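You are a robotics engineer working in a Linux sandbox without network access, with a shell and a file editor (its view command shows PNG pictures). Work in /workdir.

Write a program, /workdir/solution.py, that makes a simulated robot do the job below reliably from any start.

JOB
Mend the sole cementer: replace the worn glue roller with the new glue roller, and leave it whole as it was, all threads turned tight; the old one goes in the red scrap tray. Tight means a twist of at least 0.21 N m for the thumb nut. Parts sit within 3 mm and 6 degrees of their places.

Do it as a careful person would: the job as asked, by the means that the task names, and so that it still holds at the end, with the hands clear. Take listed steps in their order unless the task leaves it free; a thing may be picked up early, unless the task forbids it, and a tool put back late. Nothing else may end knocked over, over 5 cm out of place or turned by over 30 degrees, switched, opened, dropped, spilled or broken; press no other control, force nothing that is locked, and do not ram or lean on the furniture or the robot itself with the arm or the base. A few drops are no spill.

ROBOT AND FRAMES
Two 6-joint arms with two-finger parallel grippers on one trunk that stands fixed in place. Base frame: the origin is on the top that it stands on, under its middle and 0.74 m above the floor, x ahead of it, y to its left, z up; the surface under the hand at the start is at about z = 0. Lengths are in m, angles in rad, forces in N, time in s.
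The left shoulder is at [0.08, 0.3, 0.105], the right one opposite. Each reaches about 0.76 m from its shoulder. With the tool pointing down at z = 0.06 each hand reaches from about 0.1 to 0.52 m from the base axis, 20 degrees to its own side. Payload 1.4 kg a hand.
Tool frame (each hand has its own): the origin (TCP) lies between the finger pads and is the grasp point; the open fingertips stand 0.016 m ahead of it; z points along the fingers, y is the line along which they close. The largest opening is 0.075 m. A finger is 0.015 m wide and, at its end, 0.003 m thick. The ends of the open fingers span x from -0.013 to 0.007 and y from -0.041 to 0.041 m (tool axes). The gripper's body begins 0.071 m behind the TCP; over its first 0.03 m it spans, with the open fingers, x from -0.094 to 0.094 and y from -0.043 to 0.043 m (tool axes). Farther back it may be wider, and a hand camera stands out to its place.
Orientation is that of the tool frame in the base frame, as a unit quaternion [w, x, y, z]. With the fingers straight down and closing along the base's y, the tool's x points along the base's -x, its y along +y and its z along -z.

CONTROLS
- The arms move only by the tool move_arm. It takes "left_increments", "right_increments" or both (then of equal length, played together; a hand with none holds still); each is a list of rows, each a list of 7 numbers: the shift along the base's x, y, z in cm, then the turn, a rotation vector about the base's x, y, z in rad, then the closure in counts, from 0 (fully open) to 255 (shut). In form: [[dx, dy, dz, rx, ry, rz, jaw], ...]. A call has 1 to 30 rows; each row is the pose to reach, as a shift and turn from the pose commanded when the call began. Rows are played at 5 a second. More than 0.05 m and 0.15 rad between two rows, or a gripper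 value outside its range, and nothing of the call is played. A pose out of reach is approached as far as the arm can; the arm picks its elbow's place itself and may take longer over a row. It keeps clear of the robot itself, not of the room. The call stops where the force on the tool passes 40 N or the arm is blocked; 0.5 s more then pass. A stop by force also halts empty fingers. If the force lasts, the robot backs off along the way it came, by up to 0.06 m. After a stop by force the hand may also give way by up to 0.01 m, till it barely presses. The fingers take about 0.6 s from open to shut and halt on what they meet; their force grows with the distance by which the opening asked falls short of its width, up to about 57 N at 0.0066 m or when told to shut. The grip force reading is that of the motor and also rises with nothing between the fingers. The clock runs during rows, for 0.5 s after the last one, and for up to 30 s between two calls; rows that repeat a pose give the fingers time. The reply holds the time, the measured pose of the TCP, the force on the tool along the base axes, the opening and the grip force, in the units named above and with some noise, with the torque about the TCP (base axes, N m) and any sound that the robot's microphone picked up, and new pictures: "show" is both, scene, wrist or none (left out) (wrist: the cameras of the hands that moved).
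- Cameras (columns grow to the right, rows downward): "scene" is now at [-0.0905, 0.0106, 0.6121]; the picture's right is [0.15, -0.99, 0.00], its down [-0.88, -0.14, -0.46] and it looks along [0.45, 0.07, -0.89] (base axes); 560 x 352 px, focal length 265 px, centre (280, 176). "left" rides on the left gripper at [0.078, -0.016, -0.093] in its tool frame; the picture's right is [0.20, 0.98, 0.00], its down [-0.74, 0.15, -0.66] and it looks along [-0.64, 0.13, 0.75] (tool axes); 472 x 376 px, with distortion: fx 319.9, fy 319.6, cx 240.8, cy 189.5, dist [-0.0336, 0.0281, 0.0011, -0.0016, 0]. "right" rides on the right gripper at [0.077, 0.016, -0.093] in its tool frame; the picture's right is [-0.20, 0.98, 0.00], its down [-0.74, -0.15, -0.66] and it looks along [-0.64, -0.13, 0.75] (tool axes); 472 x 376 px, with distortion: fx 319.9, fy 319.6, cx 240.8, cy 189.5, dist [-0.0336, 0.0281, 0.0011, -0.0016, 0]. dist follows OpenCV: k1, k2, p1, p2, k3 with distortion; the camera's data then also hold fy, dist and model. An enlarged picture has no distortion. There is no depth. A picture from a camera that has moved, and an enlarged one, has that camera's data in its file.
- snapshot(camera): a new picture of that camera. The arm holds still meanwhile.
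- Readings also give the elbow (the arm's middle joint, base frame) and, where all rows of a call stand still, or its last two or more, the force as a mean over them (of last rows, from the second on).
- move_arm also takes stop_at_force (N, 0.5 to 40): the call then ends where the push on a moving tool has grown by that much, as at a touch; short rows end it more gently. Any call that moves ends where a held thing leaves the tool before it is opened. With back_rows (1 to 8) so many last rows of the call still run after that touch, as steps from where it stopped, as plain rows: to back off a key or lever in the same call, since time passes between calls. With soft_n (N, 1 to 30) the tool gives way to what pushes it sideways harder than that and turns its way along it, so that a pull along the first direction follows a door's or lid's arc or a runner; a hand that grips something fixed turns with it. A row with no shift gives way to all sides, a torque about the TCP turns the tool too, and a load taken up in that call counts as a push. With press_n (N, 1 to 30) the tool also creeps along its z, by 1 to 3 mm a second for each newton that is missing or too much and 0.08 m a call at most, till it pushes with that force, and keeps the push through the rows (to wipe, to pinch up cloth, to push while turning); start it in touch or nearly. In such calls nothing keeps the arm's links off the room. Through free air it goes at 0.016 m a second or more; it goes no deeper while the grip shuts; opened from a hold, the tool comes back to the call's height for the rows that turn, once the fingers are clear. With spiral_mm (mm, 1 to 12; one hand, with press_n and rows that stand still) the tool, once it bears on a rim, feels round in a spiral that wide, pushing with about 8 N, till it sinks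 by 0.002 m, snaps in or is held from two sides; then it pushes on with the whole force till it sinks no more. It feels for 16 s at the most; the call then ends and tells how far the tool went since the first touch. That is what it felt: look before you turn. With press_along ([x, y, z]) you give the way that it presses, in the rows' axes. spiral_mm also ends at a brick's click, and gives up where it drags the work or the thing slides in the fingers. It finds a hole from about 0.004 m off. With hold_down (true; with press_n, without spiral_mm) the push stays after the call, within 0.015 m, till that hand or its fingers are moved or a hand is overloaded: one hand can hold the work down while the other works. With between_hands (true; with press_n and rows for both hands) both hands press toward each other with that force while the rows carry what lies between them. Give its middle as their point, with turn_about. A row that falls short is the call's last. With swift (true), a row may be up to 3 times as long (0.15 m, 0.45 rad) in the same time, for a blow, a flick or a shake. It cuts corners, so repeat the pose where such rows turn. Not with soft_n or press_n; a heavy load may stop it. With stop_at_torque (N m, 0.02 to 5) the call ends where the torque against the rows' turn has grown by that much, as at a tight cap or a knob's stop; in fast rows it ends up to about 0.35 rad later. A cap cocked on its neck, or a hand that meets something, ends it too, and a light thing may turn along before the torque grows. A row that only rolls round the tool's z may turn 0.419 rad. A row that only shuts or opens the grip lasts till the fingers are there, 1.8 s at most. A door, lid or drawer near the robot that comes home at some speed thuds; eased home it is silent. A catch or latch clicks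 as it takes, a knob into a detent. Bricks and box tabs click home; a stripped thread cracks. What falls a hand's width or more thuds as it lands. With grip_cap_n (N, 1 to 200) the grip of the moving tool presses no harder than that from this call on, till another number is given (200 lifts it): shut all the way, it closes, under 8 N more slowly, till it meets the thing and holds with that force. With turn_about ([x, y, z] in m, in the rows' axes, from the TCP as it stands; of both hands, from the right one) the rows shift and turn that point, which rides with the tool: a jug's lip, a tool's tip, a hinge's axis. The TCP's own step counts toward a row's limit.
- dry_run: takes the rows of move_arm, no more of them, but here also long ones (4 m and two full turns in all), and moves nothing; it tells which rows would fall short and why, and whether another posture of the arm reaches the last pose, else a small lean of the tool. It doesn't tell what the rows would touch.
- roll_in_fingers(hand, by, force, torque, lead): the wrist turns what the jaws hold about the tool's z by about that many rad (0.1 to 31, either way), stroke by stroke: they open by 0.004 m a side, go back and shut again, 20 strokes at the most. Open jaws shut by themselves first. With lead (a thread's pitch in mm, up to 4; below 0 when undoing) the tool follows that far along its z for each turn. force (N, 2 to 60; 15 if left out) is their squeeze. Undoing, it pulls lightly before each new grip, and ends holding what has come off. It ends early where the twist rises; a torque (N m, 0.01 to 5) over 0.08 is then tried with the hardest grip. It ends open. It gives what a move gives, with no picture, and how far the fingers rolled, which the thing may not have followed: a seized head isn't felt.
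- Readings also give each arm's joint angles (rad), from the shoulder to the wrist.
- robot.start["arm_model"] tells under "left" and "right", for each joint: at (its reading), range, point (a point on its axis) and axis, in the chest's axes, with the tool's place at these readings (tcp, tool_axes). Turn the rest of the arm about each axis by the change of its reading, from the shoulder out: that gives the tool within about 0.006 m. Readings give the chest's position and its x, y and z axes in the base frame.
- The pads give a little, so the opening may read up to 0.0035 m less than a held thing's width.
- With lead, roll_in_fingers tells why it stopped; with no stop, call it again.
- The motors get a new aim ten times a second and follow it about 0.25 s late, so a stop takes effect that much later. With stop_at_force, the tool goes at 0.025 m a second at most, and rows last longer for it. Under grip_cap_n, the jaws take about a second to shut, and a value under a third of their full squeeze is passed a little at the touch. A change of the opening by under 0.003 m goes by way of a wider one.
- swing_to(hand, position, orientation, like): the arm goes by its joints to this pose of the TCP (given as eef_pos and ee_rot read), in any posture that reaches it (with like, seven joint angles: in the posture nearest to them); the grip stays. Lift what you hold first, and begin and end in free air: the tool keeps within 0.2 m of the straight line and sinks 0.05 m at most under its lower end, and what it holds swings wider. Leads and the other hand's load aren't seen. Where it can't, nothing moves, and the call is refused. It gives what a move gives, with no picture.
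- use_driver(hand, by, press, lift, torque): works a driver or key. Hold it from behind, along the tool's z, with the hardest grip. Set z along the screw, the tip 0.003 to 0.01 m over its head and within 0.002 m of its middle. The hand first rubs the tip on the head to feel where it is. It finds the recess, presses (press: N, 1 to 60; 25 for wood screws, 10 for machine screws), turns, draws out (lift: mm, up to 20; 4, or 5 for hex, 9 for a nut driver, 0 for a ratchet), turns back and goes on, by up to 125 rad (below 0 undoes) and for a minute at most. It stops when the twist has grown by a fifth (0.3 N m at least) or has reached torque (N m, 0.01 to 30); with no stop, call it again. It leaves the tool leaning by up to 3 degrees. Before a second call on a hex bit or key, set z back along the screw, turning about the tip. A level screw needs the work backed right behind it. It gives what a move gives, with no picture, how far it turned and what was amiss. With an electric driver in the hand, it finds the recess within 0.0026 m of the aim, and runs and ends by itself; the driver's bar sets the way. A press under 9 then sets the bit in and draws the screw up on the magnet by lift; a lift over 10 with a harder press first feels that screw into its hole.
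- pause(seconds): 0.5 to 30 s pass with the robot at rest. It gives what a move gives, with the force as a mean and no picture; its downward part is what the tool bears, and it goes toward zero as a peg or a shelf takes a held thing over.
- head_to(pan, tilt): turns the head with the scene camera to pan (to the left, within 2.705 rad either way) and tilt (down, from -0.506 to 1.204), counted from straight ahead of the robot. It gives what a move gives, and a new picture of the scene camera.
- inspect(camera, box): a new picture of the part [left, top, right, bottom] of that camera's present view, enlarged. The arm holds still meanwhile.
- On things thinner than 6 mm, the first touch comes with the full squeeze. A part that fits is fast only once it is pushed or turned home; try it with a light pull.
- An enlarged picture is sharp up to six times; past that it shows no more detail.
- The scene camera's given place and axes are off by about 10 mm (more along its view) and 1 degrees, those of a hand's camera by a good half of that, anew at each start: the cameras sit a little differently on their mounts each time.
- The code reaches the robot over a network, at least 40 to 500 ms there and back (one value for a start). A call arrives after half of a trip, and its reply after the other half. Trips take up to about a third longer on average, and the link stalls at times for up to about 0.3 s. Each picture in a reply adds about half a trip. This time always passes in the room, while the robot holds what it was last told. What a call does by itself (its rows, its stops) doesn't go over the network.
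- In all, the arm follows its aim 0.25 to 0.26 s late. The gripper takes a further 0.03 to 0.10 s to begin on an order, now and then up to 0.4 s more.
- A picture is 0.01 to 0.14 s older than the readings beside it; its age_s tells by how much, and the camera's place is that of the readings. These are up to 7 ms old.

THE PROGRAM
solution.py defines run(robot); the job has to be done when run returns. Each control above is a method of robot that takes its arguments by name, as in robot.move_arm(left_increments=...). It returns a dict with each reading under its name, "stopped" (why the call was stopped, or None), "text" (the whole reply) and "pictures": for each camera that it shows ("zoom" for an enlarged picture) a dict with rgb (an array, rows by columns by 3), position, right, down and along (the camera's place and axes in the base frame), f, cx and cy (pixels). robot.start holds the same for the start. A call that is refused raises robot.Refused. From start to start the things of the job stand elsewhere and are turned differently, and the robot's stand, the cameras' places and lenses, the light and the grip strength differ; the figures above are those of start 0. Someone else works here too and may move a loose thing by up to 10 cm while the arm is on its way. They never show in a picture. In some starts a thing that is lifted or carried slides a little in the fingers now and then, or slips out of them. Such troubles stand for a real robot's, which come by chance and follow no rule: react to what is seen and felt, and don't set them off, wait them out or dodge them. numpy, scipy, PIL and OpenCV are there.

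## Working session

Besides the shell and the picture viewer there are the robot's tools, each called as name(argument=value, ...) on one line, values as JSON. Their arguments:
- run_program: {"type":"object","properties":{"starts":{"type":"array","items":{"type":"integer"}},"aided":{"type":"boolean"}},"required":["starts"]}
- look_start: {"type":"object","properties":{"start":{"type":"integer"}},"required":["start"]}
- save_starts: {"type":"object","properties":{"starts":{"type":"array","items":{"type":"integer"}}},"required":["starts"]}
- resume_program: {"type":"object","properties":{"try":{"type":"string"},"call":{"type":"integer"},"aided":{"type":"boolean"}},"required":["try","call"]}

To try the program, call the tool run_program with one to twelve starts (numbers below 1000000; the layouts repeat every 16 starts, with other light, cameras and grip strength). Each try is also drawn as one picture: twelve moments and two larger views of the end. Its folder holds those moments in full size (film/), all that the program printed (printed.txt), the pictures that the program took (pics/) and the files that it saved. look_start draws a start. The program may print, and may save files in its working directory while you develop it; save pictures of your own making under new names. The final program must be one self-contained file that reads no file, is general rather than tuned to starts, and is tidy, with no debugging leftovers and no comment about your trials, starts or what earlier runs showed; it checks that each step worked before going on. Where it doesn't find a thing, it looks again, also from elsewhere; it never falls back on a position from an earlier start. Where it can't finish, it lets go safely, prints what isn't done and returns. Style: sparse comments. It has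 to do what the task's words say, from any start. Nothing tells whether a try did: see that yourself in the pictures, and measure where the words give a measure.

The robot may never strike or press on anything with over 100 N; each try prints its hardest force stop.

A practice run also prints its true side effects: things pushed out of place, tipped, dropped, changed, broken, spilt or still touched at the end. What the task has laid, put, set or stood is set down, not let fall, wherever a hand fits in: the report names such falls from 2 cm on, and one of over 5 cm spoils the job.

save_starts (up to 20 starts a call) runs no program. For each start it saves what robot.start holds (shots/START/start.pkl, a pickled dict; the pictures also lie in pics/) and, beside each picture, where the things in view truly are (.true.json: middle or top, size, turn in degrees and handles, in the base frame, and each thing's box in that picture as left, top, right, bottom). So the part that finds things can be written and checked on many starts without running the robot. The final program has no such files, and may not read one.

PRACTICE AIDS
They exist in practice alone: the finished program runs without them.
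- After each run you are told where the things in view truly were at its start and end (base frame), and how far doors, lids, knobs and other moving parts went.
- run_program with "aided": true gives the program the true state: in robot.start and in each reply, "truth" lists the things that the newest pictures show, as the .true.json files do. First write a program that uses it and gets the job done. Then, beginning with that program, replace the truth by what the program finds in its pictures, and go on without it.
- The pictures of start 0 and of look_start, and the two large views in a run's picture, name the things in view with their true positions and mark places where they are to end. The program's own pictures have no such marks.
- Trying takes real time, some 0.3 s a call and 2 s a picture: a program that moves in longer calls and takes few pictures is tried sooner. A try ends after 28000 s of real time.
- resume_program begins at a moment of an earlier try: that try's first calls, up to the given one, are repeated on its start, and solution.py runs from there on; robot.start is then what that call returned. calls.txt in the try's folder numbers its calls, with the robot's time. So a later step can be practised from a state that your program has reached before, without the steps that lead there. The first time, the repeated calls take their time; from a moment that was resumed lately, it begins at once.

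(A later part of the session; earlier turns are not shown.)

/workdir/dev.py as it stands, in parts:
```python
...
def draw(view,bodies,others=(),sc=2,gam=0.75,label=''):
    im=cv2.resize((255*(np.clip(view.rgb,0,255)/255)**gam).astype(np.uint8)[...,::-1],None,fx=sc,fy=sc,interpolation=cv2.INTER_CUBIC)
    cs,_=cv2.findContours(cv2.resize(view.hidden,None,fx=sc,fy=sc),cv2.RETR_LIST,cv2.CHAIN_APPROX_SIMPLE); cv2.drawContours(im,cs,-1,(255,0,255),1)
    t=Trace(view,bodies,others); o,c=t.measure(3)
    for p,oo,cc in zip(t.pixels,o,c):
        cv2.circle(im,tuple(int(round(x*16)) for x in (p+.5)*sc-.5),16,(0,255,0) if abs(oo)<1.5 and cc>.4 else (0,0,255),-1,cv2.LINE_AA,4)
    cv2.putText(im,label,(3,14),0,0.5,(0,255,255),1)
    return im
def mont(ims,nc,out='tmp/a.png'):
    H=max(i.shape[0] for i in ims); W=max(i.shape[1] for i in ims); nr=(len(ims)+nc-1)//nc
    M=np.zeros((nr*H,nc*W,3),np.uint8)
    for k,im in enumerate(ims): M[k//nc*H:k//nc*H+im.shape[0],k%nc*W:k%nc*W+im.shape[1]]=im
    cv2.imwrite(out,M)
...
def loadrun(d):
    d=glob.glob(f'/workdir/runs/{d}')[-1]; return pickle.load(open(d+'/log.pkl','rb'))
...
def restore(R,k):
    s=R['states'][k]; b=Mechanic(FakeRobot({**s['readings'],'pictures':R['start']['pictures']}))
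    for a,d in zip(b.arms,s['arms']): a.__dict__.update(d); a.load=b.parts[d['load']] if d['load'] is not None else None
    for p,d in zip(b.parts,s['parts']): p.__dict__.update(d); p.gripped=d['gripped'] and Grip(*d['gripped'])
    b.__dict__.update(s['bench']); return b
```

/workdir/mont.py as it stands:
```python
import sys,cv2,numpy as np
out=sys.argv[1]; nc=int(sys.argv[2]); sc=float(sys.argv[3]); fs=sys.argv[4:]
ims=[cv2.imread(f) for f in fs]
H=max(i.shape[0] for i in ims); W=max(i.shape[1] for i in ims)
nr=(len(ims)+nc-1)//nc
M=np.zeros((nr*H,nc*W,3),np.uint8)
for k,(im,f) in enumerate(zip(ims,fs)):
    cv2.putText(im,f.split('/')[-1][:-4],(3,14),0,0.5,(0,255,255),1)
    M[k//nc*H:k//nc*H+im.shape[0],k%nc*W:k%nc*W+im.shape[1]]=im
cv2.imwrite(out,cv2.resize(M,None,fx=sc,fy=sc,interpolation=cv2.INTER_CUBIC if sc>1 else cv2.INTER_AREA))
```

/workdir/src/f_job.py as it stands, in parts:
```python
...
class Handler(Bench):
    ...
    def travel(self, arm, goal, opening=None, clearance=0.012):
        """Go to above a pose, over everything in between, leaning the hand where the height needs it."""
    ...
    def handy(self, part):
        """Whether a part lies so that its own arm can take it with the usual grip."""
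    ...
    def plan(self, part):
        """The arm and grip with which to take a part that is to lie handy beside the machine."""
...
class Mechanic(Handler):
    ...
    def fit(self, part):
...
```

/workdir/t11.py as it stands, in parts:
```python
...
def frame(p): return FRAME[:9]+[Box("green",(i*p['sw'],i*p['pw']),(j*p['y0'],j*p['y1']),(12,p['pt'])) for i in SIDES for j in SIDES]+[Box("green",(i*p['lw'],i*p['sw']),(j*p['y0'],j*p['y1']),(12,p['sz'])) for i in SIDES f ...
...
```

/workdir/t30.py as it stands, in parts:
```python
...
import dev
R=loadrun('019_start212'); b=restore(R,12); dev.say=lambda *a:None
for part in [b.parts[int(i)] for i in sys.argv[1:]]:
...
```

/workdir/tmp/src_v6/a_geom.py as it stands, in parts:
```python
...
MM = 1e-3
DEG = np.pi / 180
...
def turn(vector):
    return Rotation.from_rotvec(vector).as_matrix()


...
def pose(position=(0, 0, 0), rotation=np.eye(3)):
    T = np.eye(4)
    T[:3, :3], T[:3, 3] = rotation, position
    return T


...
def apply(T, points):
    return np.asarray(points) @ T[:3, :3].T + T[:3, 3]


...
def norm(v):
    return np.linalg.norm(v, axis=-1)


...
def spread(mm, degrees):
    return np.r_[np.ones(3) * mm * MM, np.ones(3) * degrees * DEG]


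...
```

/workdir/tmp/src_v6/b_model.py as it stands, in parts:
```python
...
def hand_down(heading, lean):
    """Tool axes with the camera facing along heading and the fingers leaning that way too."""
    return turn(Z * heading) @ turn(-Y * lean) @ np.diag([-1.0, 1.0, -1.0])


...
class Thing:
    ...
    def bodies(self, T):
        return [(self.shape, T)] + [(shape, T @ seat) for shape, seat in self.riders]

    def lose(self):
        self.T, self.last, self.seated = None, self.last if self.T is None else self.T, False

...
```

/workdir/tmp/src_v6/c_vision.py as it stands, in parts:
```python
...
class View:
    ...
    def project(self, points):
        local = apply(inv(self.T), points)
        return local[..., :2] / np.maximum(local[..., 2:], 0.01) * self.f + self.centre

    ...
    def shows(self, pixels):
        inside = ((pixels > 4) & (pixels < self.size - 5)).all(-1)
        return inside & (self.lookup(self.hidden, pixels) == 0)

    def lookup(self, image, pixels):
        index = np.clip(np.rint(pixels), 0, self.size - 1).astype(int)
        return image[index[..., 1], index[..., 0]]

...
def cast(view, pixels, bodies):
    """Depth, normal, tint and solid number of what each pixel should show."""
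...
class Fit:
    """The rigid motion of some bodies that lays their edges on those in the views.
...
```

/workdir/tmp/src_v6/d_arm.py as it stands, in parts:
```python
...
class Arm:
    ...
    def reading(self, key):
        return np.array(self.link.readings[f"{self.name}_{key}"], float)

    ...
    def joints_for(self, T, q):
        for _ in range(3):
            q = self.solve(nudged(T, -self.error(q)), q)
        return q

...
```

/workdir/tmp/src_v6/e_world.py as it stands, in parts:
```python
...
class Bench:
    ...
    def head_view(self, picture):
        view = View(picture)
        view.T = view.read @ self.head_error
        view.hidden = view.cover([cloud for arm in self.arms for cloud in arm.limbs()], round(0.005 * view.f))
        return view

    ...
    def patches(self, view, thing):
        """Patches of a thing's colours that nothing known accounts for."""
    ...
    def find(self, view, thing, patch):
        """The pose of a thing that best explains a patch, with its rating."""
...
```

```bash
cd /workdir && ls runs/020_start309/pics | grep png | awk -F_ '$1>=596 && $1<=750' | tr '\n' ' '; cd runs/020_start309/pics; python3 ../../../mont.py ../../../tmp/a.png 4 0.8 603_*png 604*png 640*png 642*png 643*png 644*png 645*png 646*png 648*png 649*png 650*png 652*png 654*png 656*png 658*png 660*png 662*png 663*png 664*png 666*png; cat ../../../dev.py
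```

```text
598_zoom.png 599_zoom.png 600_zoom.png 601_zoom.png 602_scene.png 603_zoom.png 604_scene.png 605_zoom.png 606_zoom.png 607_zoom.png 609_right.png 611_right.png 613_right.png 618_right.png 620_right.png 621_zoom.png 625_right.png 626_zoom.png 636_right.png 637_zoom.png 639_zoom.png 640_zoom.png 641_zoom.png 642_scene.png 643_zoom.png 644_scene.png 645_zoom.png 646_zoom.png 647_zoom.png 650_left.png 652_left.png 654_left.png 660_left.png 662_left.png 663_zoom.png 665_left.png 666_zoom.png 676_left.png 677_zoom.png 679_zoom.png 680_zoom.png 681_scene.png 682_zoom.png 683_scene.png 684_zoom.png 685_zoom.png 686_zoom.png 687_zoom.png 688_zoom.png 689_scene.png 690_zoom.png 691_zoom.png 692_zoom.png 693_scene.png 694_zoom.png 695_scene.png 696_zoom.png 697_scene.png 698_zoom.png 699_scene.png 700_zoom.png 701_scene.png 702_zoom.png 703_scene.png 704_zoom.png 705_zoom.png 706_zoom.png 708_right.png 710_scene.png 711_zoom.png 712_zoom.png 713_zoom.png 714_zoom.png 715_zoom.png 716_scene.png 717_zoom.png 718_zoom.png 719_zoom.png 720_scene.png 721_zoom.png 722_zoom.png 723_scene.png 724_zoom.png 725_scene.png 726_zoom.png 727_scene.png 728_zoom.png 729_scene.png 730_zoom.png 731_zoom.png 732_zoom.png 734_right.png 737_right.png 739_scene.png 740_zoom.png 741_zoom.png 742_zoom.png 743_zoom.png 744_zoom.png 745_scene.png 746_zoom.png 747_zoom.png 748_zoom.png 749_scene.png 750_zoom.png import glob,pickle,sys,time
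for _f in sorted(glob.glob('/workdir/src/*.py')): exec(compile(open(_f).read(),_f,'exec'))
np.set_printoptions(precision=2,suppress=True,linewidth=200)
M0=pose([.175,.07,0])
def whole(m):
    F,P,N,B=m
    return [(F,M0),(P,shifted(M0,[0,0,.132])),(N,shifted(M0,[.024,.066,.1335])),(N,shifted(M0,[-.024,-.066,.1335])),(B,shifted(M0,[0,.084,.094])),(B,M0@pose([0,-.084,.094],turn(Z*np.pi)))]
def draw(view,bodies,others=(),sc=2,gam=0.75,label=''):
    im=cv2.resize((255*(np.clip(view.rgb,0,255)/255)**gam).astype(np.uint8)[...,::-1],None,fx=sc,fy=sc,interpolation=cv2.INTER_CUBIC)
    cs,_=cv2.findContours(cv2.resize(view.hidden,None,fx=sc,fy=sc),cv2.RETR_LIST,cv2.CHAIN_APPROX_SIMPLE); cv2.drawContours(im,cs,-1,(255,0,255),1)
    t=Trace(view,bodies,others); o,c=t.measure(3)
    for p,oo,cc in zip(t.pixels,o,c):
        cv2.circle(im,tuple(int(round(x*16)) for x in (p+.5)*sc-.5),16,(0,255,0) if abs(oo)<1.5 and cc>.4 else (0,0,255),-1,cv2.LINE_AA,4)
    cv2.putText(im,label,(3,14),0,0.5,(0,255,255),1)
    return im
def mont(ims,nc,out='tmp/a.png'):
    H=max(i.shape[0] for i in ims); W=max(i.shape[1] for i in ims); nr=(len(ims)+nc-1)//nc
    M=np.zeros((nr*H,nc*W,3),np.uint8)
    for k,im in enumerate(ims): M[k//nc*H:k//nc*H+im.shape[0],k%nc*W:k%nc*W+im.shape[1]]=im
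    cv2.imwrite(out,M)
def tcp(r,h):
    q=r[h+'_ee_rot']; return pose(r[h+'_eef_pos'],Rotation.from_quat([*q[1:],q[0]]).as_matrix())
def mmdeg(s): return np.r_[s[:3]/MM,s[3:]/DEG]
def fk2(m,q):
    T=pose([0,0,.105]); ax=[];pt=[]
    for a,p,q0,qq in zip(m['axis'],m['point'],m['at'],q):
        a=np.array(a,float);p=np.array(p)
        if not a.any(): continue
        a=unit(a); ax.append(T[:3,:3]@a); pt.append(apply(T,p)); R=turn(a*(qq-q0)); T=T@pose(p-R@p,R)
    T=T@pose(m['tcp'],turn(rotvec(np.array(m['tool_axes']).T))); ax=np.array(ax);pt=np.array(pt)
    return T,np.c_[np.cross(ax,T[:3,3]-pt),ax].T,ax,pt
def move_pts(P,idx,B0,B1):
    S0=[(s,T) for sh,T in B0 for s in sh]; S1=[(s,T) for sh,T in B1 for s in sh]; Q=P.copy()
    for k in np.unique(idx):
        (a,Ta),(b,Tb)=S0[k],S1[k]; m=idx==k; l=apply(inv(Ta),P[m])-a.centre
        if isinstance(a,Outline):
            l=l+a.centre; d=np.diff(a.points,axis=0); u=np.clip(((l[:,None]-a.points[:-1])*d).sum(-1)/(d*d).sum(-1),0,1)
            j=norm(a.points[:-1]+u[...,None]*d-l[:,None]).argmin(1); u=u[np.arange(len(j)),j][:,None]
            l=b.points[j]*(1-u)+b.points[j+1]*u-b.centre
        elif isinstance(a,Box): l=l/a.half*b.half
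        else: l=l*(a.along*b.half/a.half+(1-a.along)*b.radius/a.radius)
        Q[m]=apply(Tb,l+b.centre)
    return Q
def bundle(items,p,free,iters=(4,3,3,2),ps=2.0,anchor=None):
    """items: (view, fn(p)->bodies)"""
    p0=dict(p); n=len(free)
    for reach in iters:
        H=np.eye(n)/ps**2; g=np.array([(p0[k]-p[k])/ps**2 for k in free]); keep=[]; cache={}; rr=[]
        for item in items:
            group=item if isinstance(item,list) else [item]; parts=[]
            for v,fn in group[::-1]:
                v.T=group[0][0].T
                if fn not in cache: cache[fn]=(fn(p),[fn({**p,k:p[k]+.01}) for k in free])
                B0,Bs=cache[fn]; t=Trace(v,B0,getattr(v,'others',()),pitch=4); o,c=t.measure(reach)
                w=t.weight*c/(1+(o/(reach*.4))**2)**2/4
                A=np.einsum('ni,nik->nk',t.across,t.flow(v.T))
                B=np.array([((v.project(move_pts(t.points,t.solid,B0,b))-t.pixels)*t.across).sum(1)/.01 for b in Bs]).T
                parts.append((o,w,A,B))
            o,w,A,B=[np.concatenate(x) for x in zip(*parts)]
            Ai=np.linalg.inv(A.T@(A*w[:,None])+np.diag((spread(3,1) if anchor is None else anchor)**-2)); AB=A.T@(B*w[:,None]); Ao=A.T@(w*o)
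            if anchor is not None: Ao=Ao+gap(inv(v.read)@v.T,np.eye(4))/anchor**2
            H+=B.T@(B*w[:,None])-AB.T@Ai@AB; g+=B.T@(w*o)-AB.T@Ai@Ao; keep.append((v,Ai,AB,Ao)); rr.append(np.sqrt((w*o*o).sum()/w.sum()))
        d=np.linalg.solve(H,g)
        for k,x in zip(free,d): p[k]+=x
        for v,Ai,AB,Ao in keep:
            s=Ai@(Ao-AB@d); v.T=v.T@inv(pose(s[:3],turn(s[3:])))
        print('rms %.3f'%np.mean(rr),end=' ')
    print('\n'+' '.join(f'{k}={p[k]:.1f}({s:.1f})' for k,s in zip(free,np.sqrt(np.diag(np.linalg.inv(H))))))
def q6(r,h): return np.delete(np.array(r[h+'_joint angles'],float),2)
def ik2(m,T,q):
    q=q.copy()
    for _ in range(12):
        T0,J,_,_=fk2(m,np.insert(q,2,0)); q+=np.linalg.solve(J,gap(T,T0))
    return q
def note(*a,**k): pass
def say(*a): print(*a)
def loadrun(d):
    d=glob.glob(f'/workdir/runs/{d}')[-1]; return pickle.load(open(d+'/log.pkl','rb'))
def getview(R,call,cam=None):
    ps=R['log'][call][2]['pictures']; p=dict(ps[cam] if cam else list(ps.values())[0]); p['rgb']=cv2.imdecode(p['rgb'],1)[...,::-1]; return View(p)
def unpack(bs):
    out=[]
    for sh,T in bs:
        S=[]
        for n,d in sh: o=object.__new__(globals()[n]); o.__dict__.update(d); S.append(o)
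        out.append((S,T))
    return out
def getnote(R,i):
    n=R['notes'][i]; v=getview(R,n['call'],n['cam']); v.T=n['T']; v.hidden=cv2.imdecode(n['hidden'],0); return v,unpack(n['bodies']),unpack(n['others'])
def check(*a): pass
class FakeLink:
    def __init__(s,r): s.readings=dict(r)
class FakeRobot:
    def __init__(s,r): s.start=r
def restore(R,k):
    s=R['states'][k]; b=Mechanic(FakeRobot({**s['readings'],'pictures':R['start']['pictures']}))
    for a,d in zip(b.arms,s['arms']): a.__dict__.update(d); a.load=b.parts[d['load']] if d['load'] is not None else None
    for p,d in zip(b.parts,s['parts']): p.__dict__.update(d); p.gripped=d['gripped'] and Grip(*d['gripped'])
    b.__dict__.update(s['bench']); return b[ WARN:0@0.085] global loadsave.cpp:275 findDecoder imread_('648*png'): can't open/read file: check file path/integrity
[ WARN:0@0.085] global loadsave.cpp:275 findDecoder imread_('649*png'): can't open/read file: check file path/integrity
[ WARN:0@0.101] global loadsave.cpp:275 findDecoder imread_('656*png'): can't open/read file: check file path/integrity
[ WARN:0@0.101] global loadsave.cpp:275 findDecoder imread_('658*png'): can't open/read file: check file path/integrity
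[ WARN:0@0.118] global loadsave.cpp:275 findDecoder imread_('664*png'): can't open/read file: check file path/integrity
Traceback (most recent call last):
  File "/workdir/runs/020_start309/pics/../../../mont.py", line 4, in <module>
    H=max(i.shape[0] for i in ims); W=max(i.shape[1] for i in ims)
  File "/workdir/runs/020_start309/pics/../../../mont.py", line 4, in <genexpr>
    H=max(i.shape[0] for i in ims); W=max(i.shape[1] for i in ims)
          ^^^^^^^
AttributeError: 'NoneType' object has no attribute 'shape'
```

View /workdir/tmp/a.png

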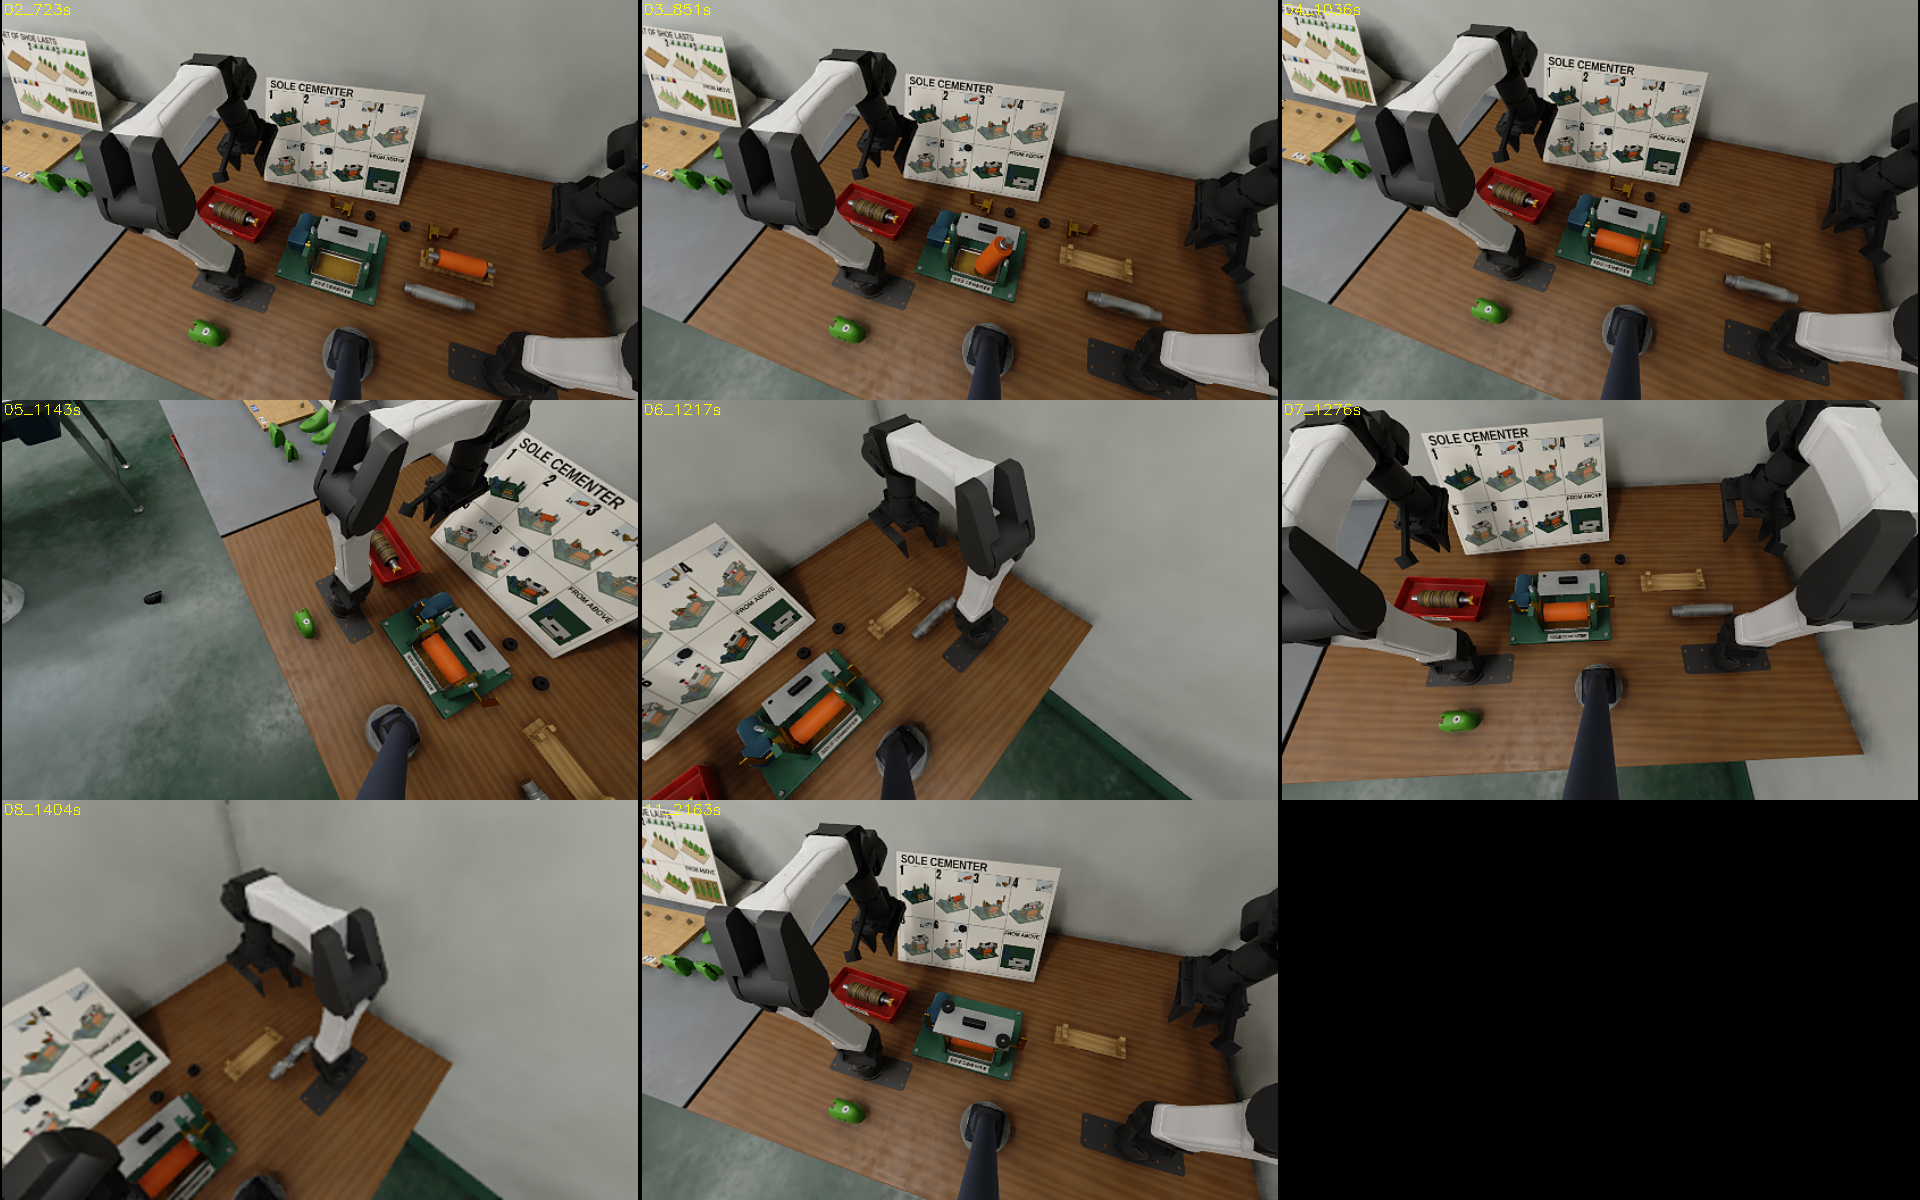

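```bash
cd /workdir/runs/020_start309/pics; ls | grep png | awk -F_ '$1>=750 && $1<=800' | tr '\n' ' '; python3 ../../../mont.py ../../../tmp/a.png 4 0.8 645*png 684*png 685*png 686*png 687*png 688*png 690*png 691*png 692*png 694*png 704*png 705*png 706*png 708*png 734*png 737*png
```

```text
750_zoom.png 751_zoom.png 752_scene.png 753_zoom.png 754_scene.png 755_zoom.png 756_scene.png 757_zoom.png 758_scene.png 759_zoom.png 760_zoom.png 761_zoom.png 763_right.png 766_right.png 769_left.png 772_left.png 776_left.png 779_left.png 782_left.png 784_scene.png 785_zoom.png 786_zoom.png 787_zoom.png 789_right.png 791_right.png 793_right.png 800_right.png 
```

View /workdir/tmp/a.png

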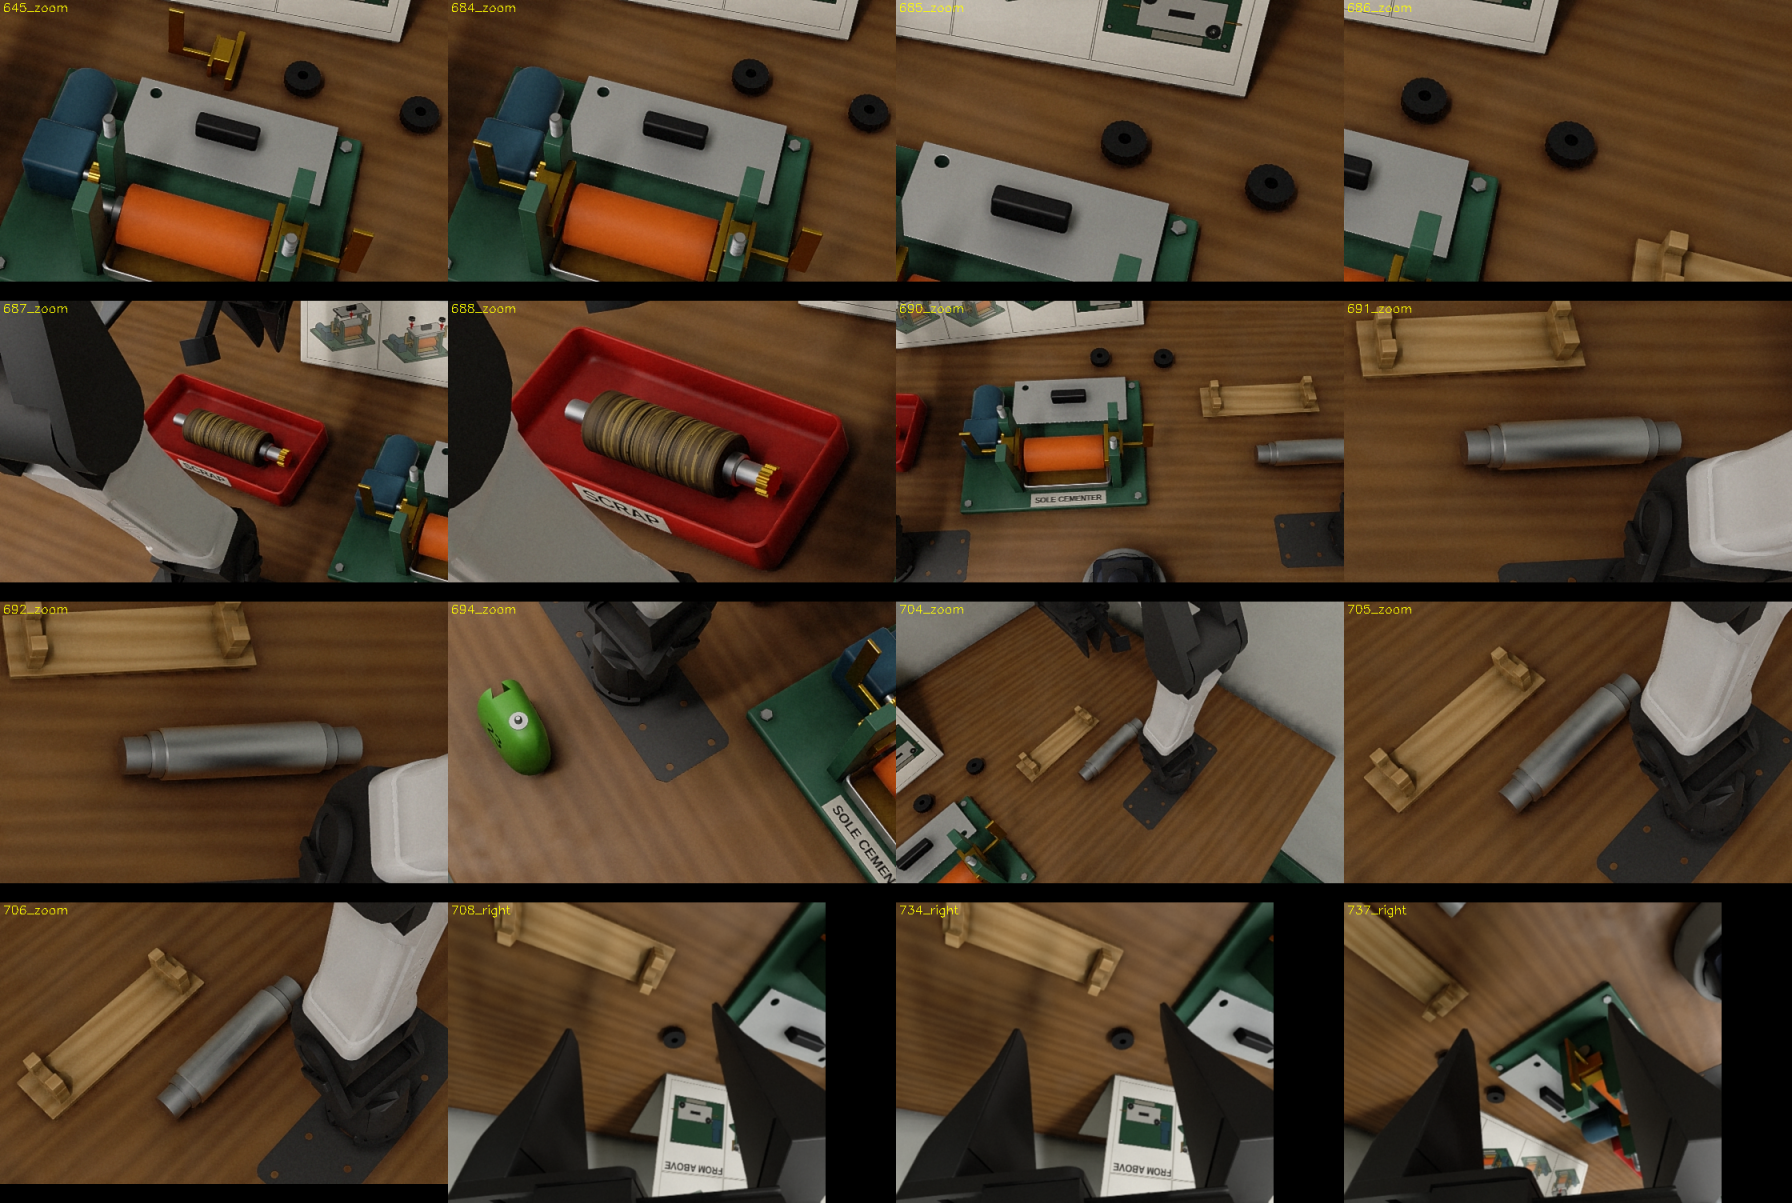

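```bash
cd /workdir && cat runs/020_start309/pics/691_zoom.json | head -c 900; echo; cat > t31.py <<'EOF'
from dev import *
import json
R=loadrun('019_start212')
b=restore(R,max(R['states']))
for p in b.loose: p.lose()
b.cradle.T=None
P=b.upper[2]
def pic(n):
    f=glob.glob(f'runs/020_start309/pics/{n}_*png')[0]; d=json.load(open(f[:-3]+'json')); d['rgb']=cv2.imread(f)[...,::-1]; return d
for a in b.arms:
    goal = pose(a.shoulder * [1, 1, 0] + (0.22, 0.03 * a.side, 0.17), hand_down(0, 10 * DEG)); a.q=a.joints_for(goal,a.zero)
    print(a.reading('elbow'))
b.link.readings['right_elbow']=b.link.readings['left_elbow']*np.array([1,-1,1])
ims=[]
for n in (691,692,705,706):
    v=b.head_view(pic(n)); P.last=None
    ps=sorted(b.patches(v,P),key=lambda p:p.oddness); print(n,[(round(p.oddness,1),p.spot) for p in ps])
    m,T=b.find(v,P,ps[0]); 
    others=b.bodies([P]); fit=Fit([v],P.bodies(T),pose(T[:3,3]),spread(2,2),others)
    pixels = v.project(apply(T, P.sample))
    (near, _, own, _), (far, *_) = (cast(v, pixels, bodies) for bodies in (P.bodies(T), others))
    seen = v.shows(pixels) & (near < far)
    off = norm((v.lookup(v.tint, pixels) + (0.13, 0, 0) - own) * (0.5, 1, 1))
    alike = (seen & (off < 0.13 + 0.35 * norm(own[:, 1:]))).sum() / (seen.sum() + 1)
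    print(m,T[:3,3],'fit',fit.match,fit.size,'seen',seen.mean(),'alike',alike)
    ims.append(draw(v,P.bodies(T),others,sc=1.5))
mont(ims,2)
EOF
OMP_NUM_THREADS=1 python3 t31.py
```

```text
{"position": [-0.0893, -0.0017, 0.6116], "right": [-0.0241, -0.9997, 0.0], "down": [-0.8881, 0.0214, -0.4591], "along": [0.459, -0.011, -0.8884], "f": 1176.5, "cx": -161.2, "cy": 128.9, "age_s": 0.101}
[0.03 0.3  0.36]
[ 0.08 -0.24  0.37]
691 [(np.float64(0.0), array([ 0.18, -0.26,  0.03])), (np.float64(1.4), array([ 0.16, -0.36,  0.03]))]
0.4769696382271793 [ 0.18 -0.26  0.01] fit 0.487168407164933 118.14081833879256 seen 0.9833333333333333 alike 0.6486486486486487
692 [(np.float64(0.0), array([ 0.18, -0.26,  0.03])), (np.float64(1.6), array([ 0.16, -0.35,  0.03]))]
0.49701736174700106 [ 0.18 -0.26  0.01] fit 0.48980059243957674 132.13543016240146 seen 0.9833333333333333 alike 0.6385135135135135
705 [(np.float64(0.1), array([ 0.17, -0.26,  0.03]))]
0.37603259002524303 [ 0.17 -0.27  0.01] fit 0.41462788503261877 91.14234276001608 seen 0.9766666666666667 alike 0.6394557823129252
706 [(np.float64(0.1), array([ 0.17, -0.26,  0.03]))]
0.3641517391069047 [ 0.17 -0.27  0.02] fit 0.3947888137786358 94.64008087108499 seen 0.9766666666666667 alike 0.6394557823129252
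```

View /workdir/tmp/a.png

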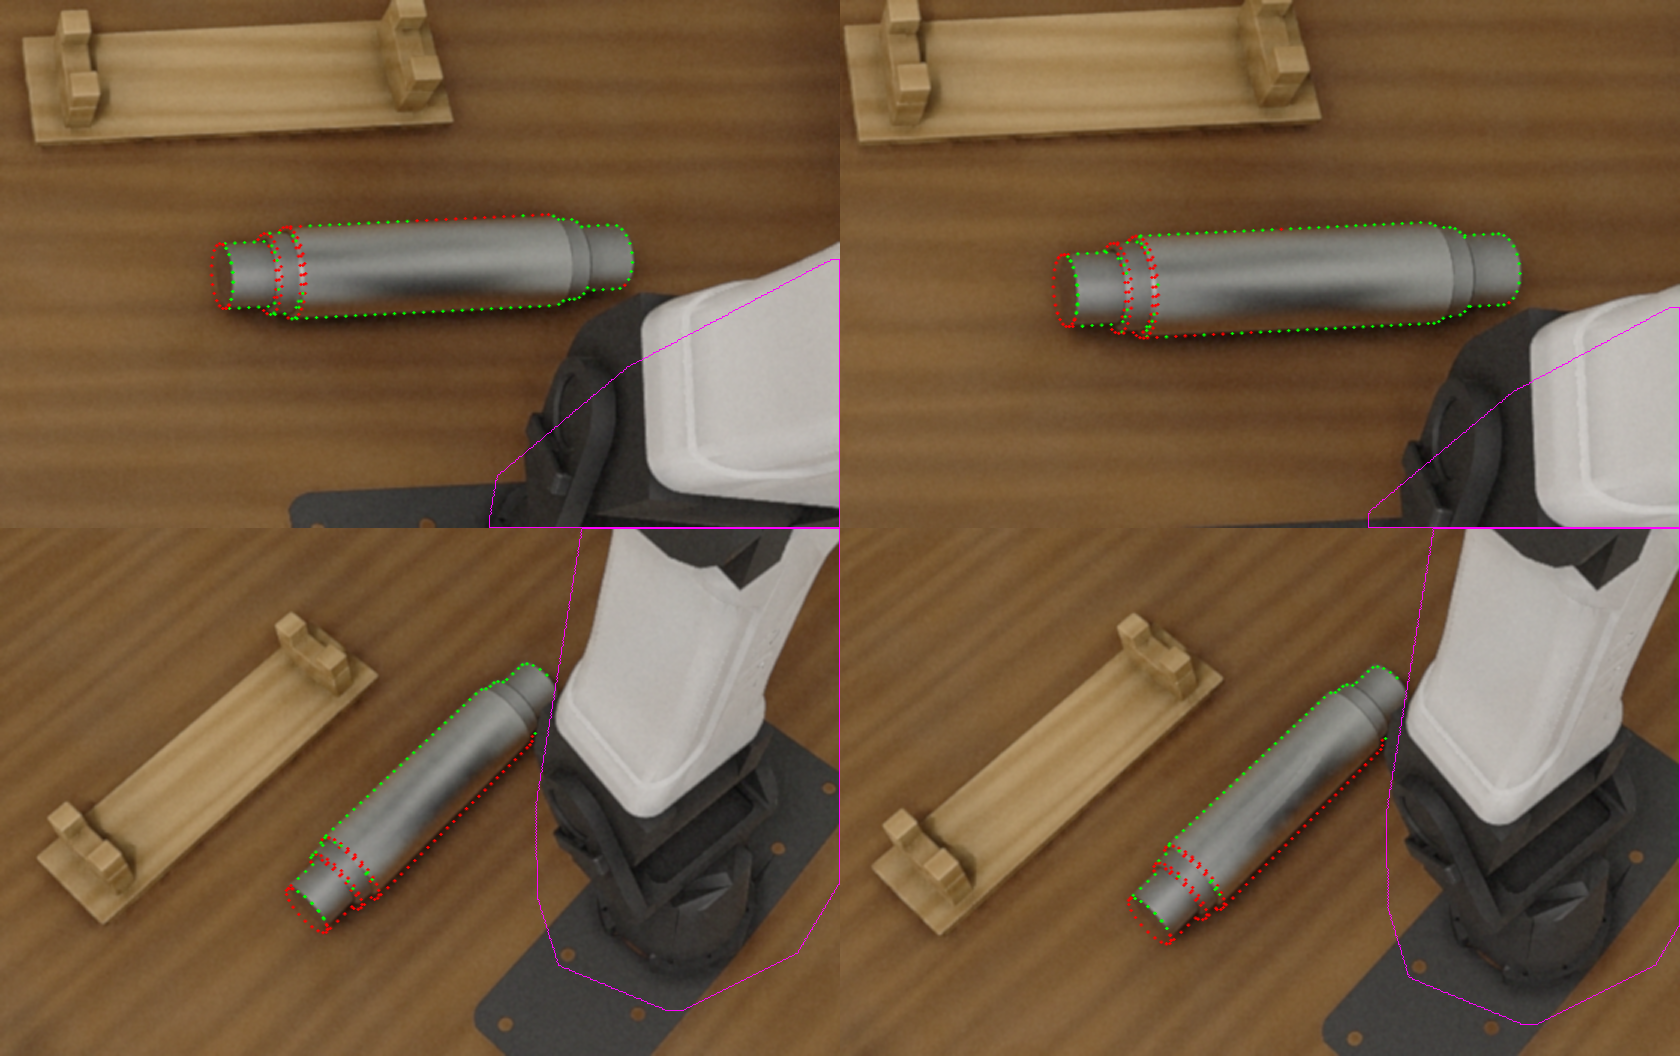

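```bash
cd /workdir && cat t21.py; cat > t32.py <<'EOF'
from dev import *
R=loadrun('019_start212')
b=restore(R,max(R['states']))
P=b.upper[2]; P.seated=False
for a in b.arms:
    goal = pose(a.shoulder * [1, 1, 0] + (0.22, 0.03 * a.side, 0.17), hand_down(0, 10 * DEG)); a.q=a.joints_for(goal,a.zero)
    a.move=lambda *x,**k: None
print(b.frame.T[:3,3],b.cradle.T[:3,3])
say=lambda *a:None
for x in (0.13,0.15,0.175,0.2):
  for y in (-0.2,-0.24,-0.265):
    for yaw in (0,-20,20):
        P.T=pose((x,y,0.017),turn(Z*yaw*DEG)); P.tries=[]; t=time.time()
        h=b.handy(P)
        try:
            arm,g=b.plan(P); r='plan ok'; b.travel(arm,P.T@g.tool,g.opening*MM,0.03); r='travel ok'
        except Trouble as e: r=str(e)
        print(x,y,yaw,h,r,'%.1f'%(time.time()-t))
EOF
OMP_NUM_THREADS=1 python3 t32.py
```

```text
# match at the true pose and at a wrong place, per part and camera
from dev import *
from collections import defaultdict
import os
if not os.path.exists('tmp/ds1.pkl'):
    D=defaultdict(list)
    for d in sorted(glob.glob('runs/01[78]*')):
        R=loadrun(d[5:]); G=defaultdict(list)
        for i,n in enumerate(R['notes']):
            name=n['name'].split(' n=')[0]; cam='head' if n['cam']=='zoom' else 'hand'
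            if n['kind']=='measure':
                T=M0@inv(n['others'][0][1])@n['bodies'][0][1]
                ts=[norm(T[:3,3]-t['centre']) for t in R['log'][n['call']][2].get('truth',[]) if t['name']==name and 'centre' in t]
                if ts and min(ts)<(.025 if 'tray' in name else .009) and not('nut' in name and d[-3:] in('201','203','119')): G[name,cam].append(n)
            if n['kind']=='sight': G['sight',cam].append(n)
        for k,v in G.items():
            for j in RNG.permutation(len(v))[:2]: n=v[j]; D[k].append(dict(log={n['call']:(0,0,dict(pictures=R['log'][n['call']][2]['pictures']))},notes=[n]))
    pickle.dump(dict(D),open('tmp/ds1.pkl','wb'))
D=pickle.load(open('tmp/ds1.pkl','rb'))
SH={'thumb nut':NUT,'gap block':BLOCK,'bridge plate':PLATE,'pressure roller':PRESSURE_ROLLER,'new glue roller':glue_roller('orange'),'worn glue roller':glue_roller('worn'),'scrap tray':TRAY}
def job(k):
    a=[]
    for R in D[k]:
        v,B,O=getnote(R,0)
        if k[0] in SH: B=[(SH[k[0]],B[0][1])]
        T=B[0][1]; f=Fit([v],B,pose(T[:3,3]),spread(2,2),O)
        if f.size<12: continue
        s=np.r_[unit(RNG.normal(size=2))*.05,0]; g=Fit([v],[(x,shifted(t,s)) for x,t in B],pose(T[:3,3]+s),spread([7,7,3],[3,3,9]),O)
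        a.append([f.match,f.size,norm(f.step[:3])/MM,g.match if g.size>12 else 0])
    a=np.array(a); return '%-17s %s n=%d true p0/10/50 %s count %.0f step %.1f | false p50/90/100 %s'%(*k,len(a),np.percentile(a[:,0],[0,10,50]),np.median(a[:,1]),np.median(a[:,2]),np.percentile(a[:,3],[50,90,100]))
from multiprocessing import Pool
cv2.setNumThreads(1)
print('\n'.join(Pool(2).map(job,[k for k in sorted(D) if len(sys.argv)<2 or sys.argv[1] in k[0]],1)))
[0.19 0.08 0.  ] [ 0.29 -0.2   0.  ]
plan right cost -0.97 338 34 52 [-25.88   0.   -96.59]
travel right top 170 end 103 tip 0 0 0
0.13 -0.2 0 False travel ok 1.7
plan right cost -0.94 268 34 52 [-11.7  -32.14 -93.97]
travel right top 170 end 82 tip 0 0 0
0.13 -0.2 -20 False travel ok 1.6
plan right cost -1.00 426 34 52 [  2.39  -6.55 -99.76]
travel right top 170 end 81 tip 0 0 0
0.13 -0.2 20 False travel ok 1.7
plan right cost -0.97 100 34 52 [-25.88   0.   -96.59]
0.13 -0.24 0 False a place is out of the right arm's reach 2.3
plan right cost -0.81 126 34 52 [-20.1  -55.23 -80.9 ]
travel right top 170 end 82 tip 0 0 0
0.13 -0.24 -20 False travel ok 1.6
plan right cost -0.97 48 34 52 [-24.32  -8.85 -96.59]
0.13 -0.24 20 False a place is out of the right arm's reach 2.2
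plan right cost -0.81 40 34 52 [-25.82  -6.98 -96.36]
0.13 -0.265 0 False a place is out of the right arm's reach 2.2
plan right cost -0.62 48 34 52 [-21.98 -60.4  -76.6 ]
travel right top 170 end 82 tip 0 0 0
0.13 -0.265 -20 False travel ok 1.7
plan right cost -0.66 4 34 52 [-19.32 -21.84 -95.65]
0.13 -0.265 20 False a place is out of the right arm's reach 2.2
plan right cost -1.00 730 34 52 [   0.    0. -100.]
travel right top 170 end 108 tip 0 0 0
0.15 -0.2 0 False travel ok 1.7
plan right cost -0.96 360 34 52 [-26.65   2.28 -96.36]
travel right top 170 end 98 tip 0 0 0
0.15 -0.2 -20 False travel ok 1.7
travel right top 170 end 81 tip 0 0 0
0.15 -0.2 20 True travel ok 0.1
plan right cost -1.00 507 34 52 [   0.    0. -100.]
0.15 -0.24 0 False a place is out of the right arm's reach 2.3
plan right cost -0.97 256 34 52 [-24.32   8.85 -96.59]
travel right top 170 end 104 tip 0 0 0
0.15 -0.24 -20 False travel ok 1.6
plan right cost -0.99 410 34 52 [  4.76 -13.08 -99.03]
0.15 -0.24 20 False a place is out of the right arm's reach 2.2
plan right cost -0.97 370 34 52 [-25.88   0.   -96.59]
0.15 -0.265 0 False a place is out of the right arm's reach 2.2
plan right cost -0.97 144 34 52 [-24.32   8.85 -96.59]
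0.15 -0.265 -20 False a place is out of the right arm's reach 2.1
plan right cost -0.97 218 34 52 [-24.32  -8.85 -96.59]
0.15 -0.265 20 False a place is out of the right arm's reach 2.1
travel right top 170 end 81 tip 0 0 0
0.175 -0.2 0 True travel ok 0.1
plan right cost -1.00 616 34 52 [   0.    0. -100.]
travel right top 170 end 108 tip 0 0 0
0.175 -0.2 -20 False travel ok 1.7
travel right top 170 end 81 tip 0 0 0
0.175 -0.2 20 True travel ok 0.1
travel right top 170 end 116 tip 0 0 0
0.175 -0.24 0 True travel ok 0.1
plan right cost -1.00 616 34 52 [   0.    0. -100.]
travel right top 170 end 108 tip 0 0 0
0.175 -0.24 -20 False travel ok 1.7
travel right top 170 end 81 tip 0 0 0
0.175 -0.24 20 True travel ok 0.1
0.175 -0.265 0 True a place is out of the right arm's reach 0.7
plan right cost -1.00 568 34 52 [   0.    0. -100.]
travel right top 170 end 80 tip 0 0 0
0.175 -0.265 -20 False travel ok 1.6
0.175 -0.265 20 True a place is out of the right arm's reach 0.8
travel right top 170 end 81 tip 0 0 0
0.2 -0.2 0 True travel ok 0.1
travel right top 170 end 81 tip 0 0 0
0.2 -0.2 -20 True travel ok 0.1
travel right top 170 end 81 tip 0 0 0
0.2 -0.2 20 True travel ok 0.1
travel right top 170 end 81 tip 0 0 0
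0.2 -0.24 0 True travel ok 0.1
travel right top 170 end 81 tip 0 0 0
0.2 -0.24 -20 True travel ok 0.1
travel right top 170 end 81 tip 0 0 0
0.2 -0.24 20 True travel ok 0.1
travel right top 170 end 81 tip 0 0 0
0.2 -0.265 0 True travel ok 0.1
travel right top 170 end 81 tip 0 0 0
0.2 -0.265 -20 True travel ok 0.1
travel right top 170 end 81 tip 0 0 0
0.2 -0.265 20 True travel ok 0.1
```

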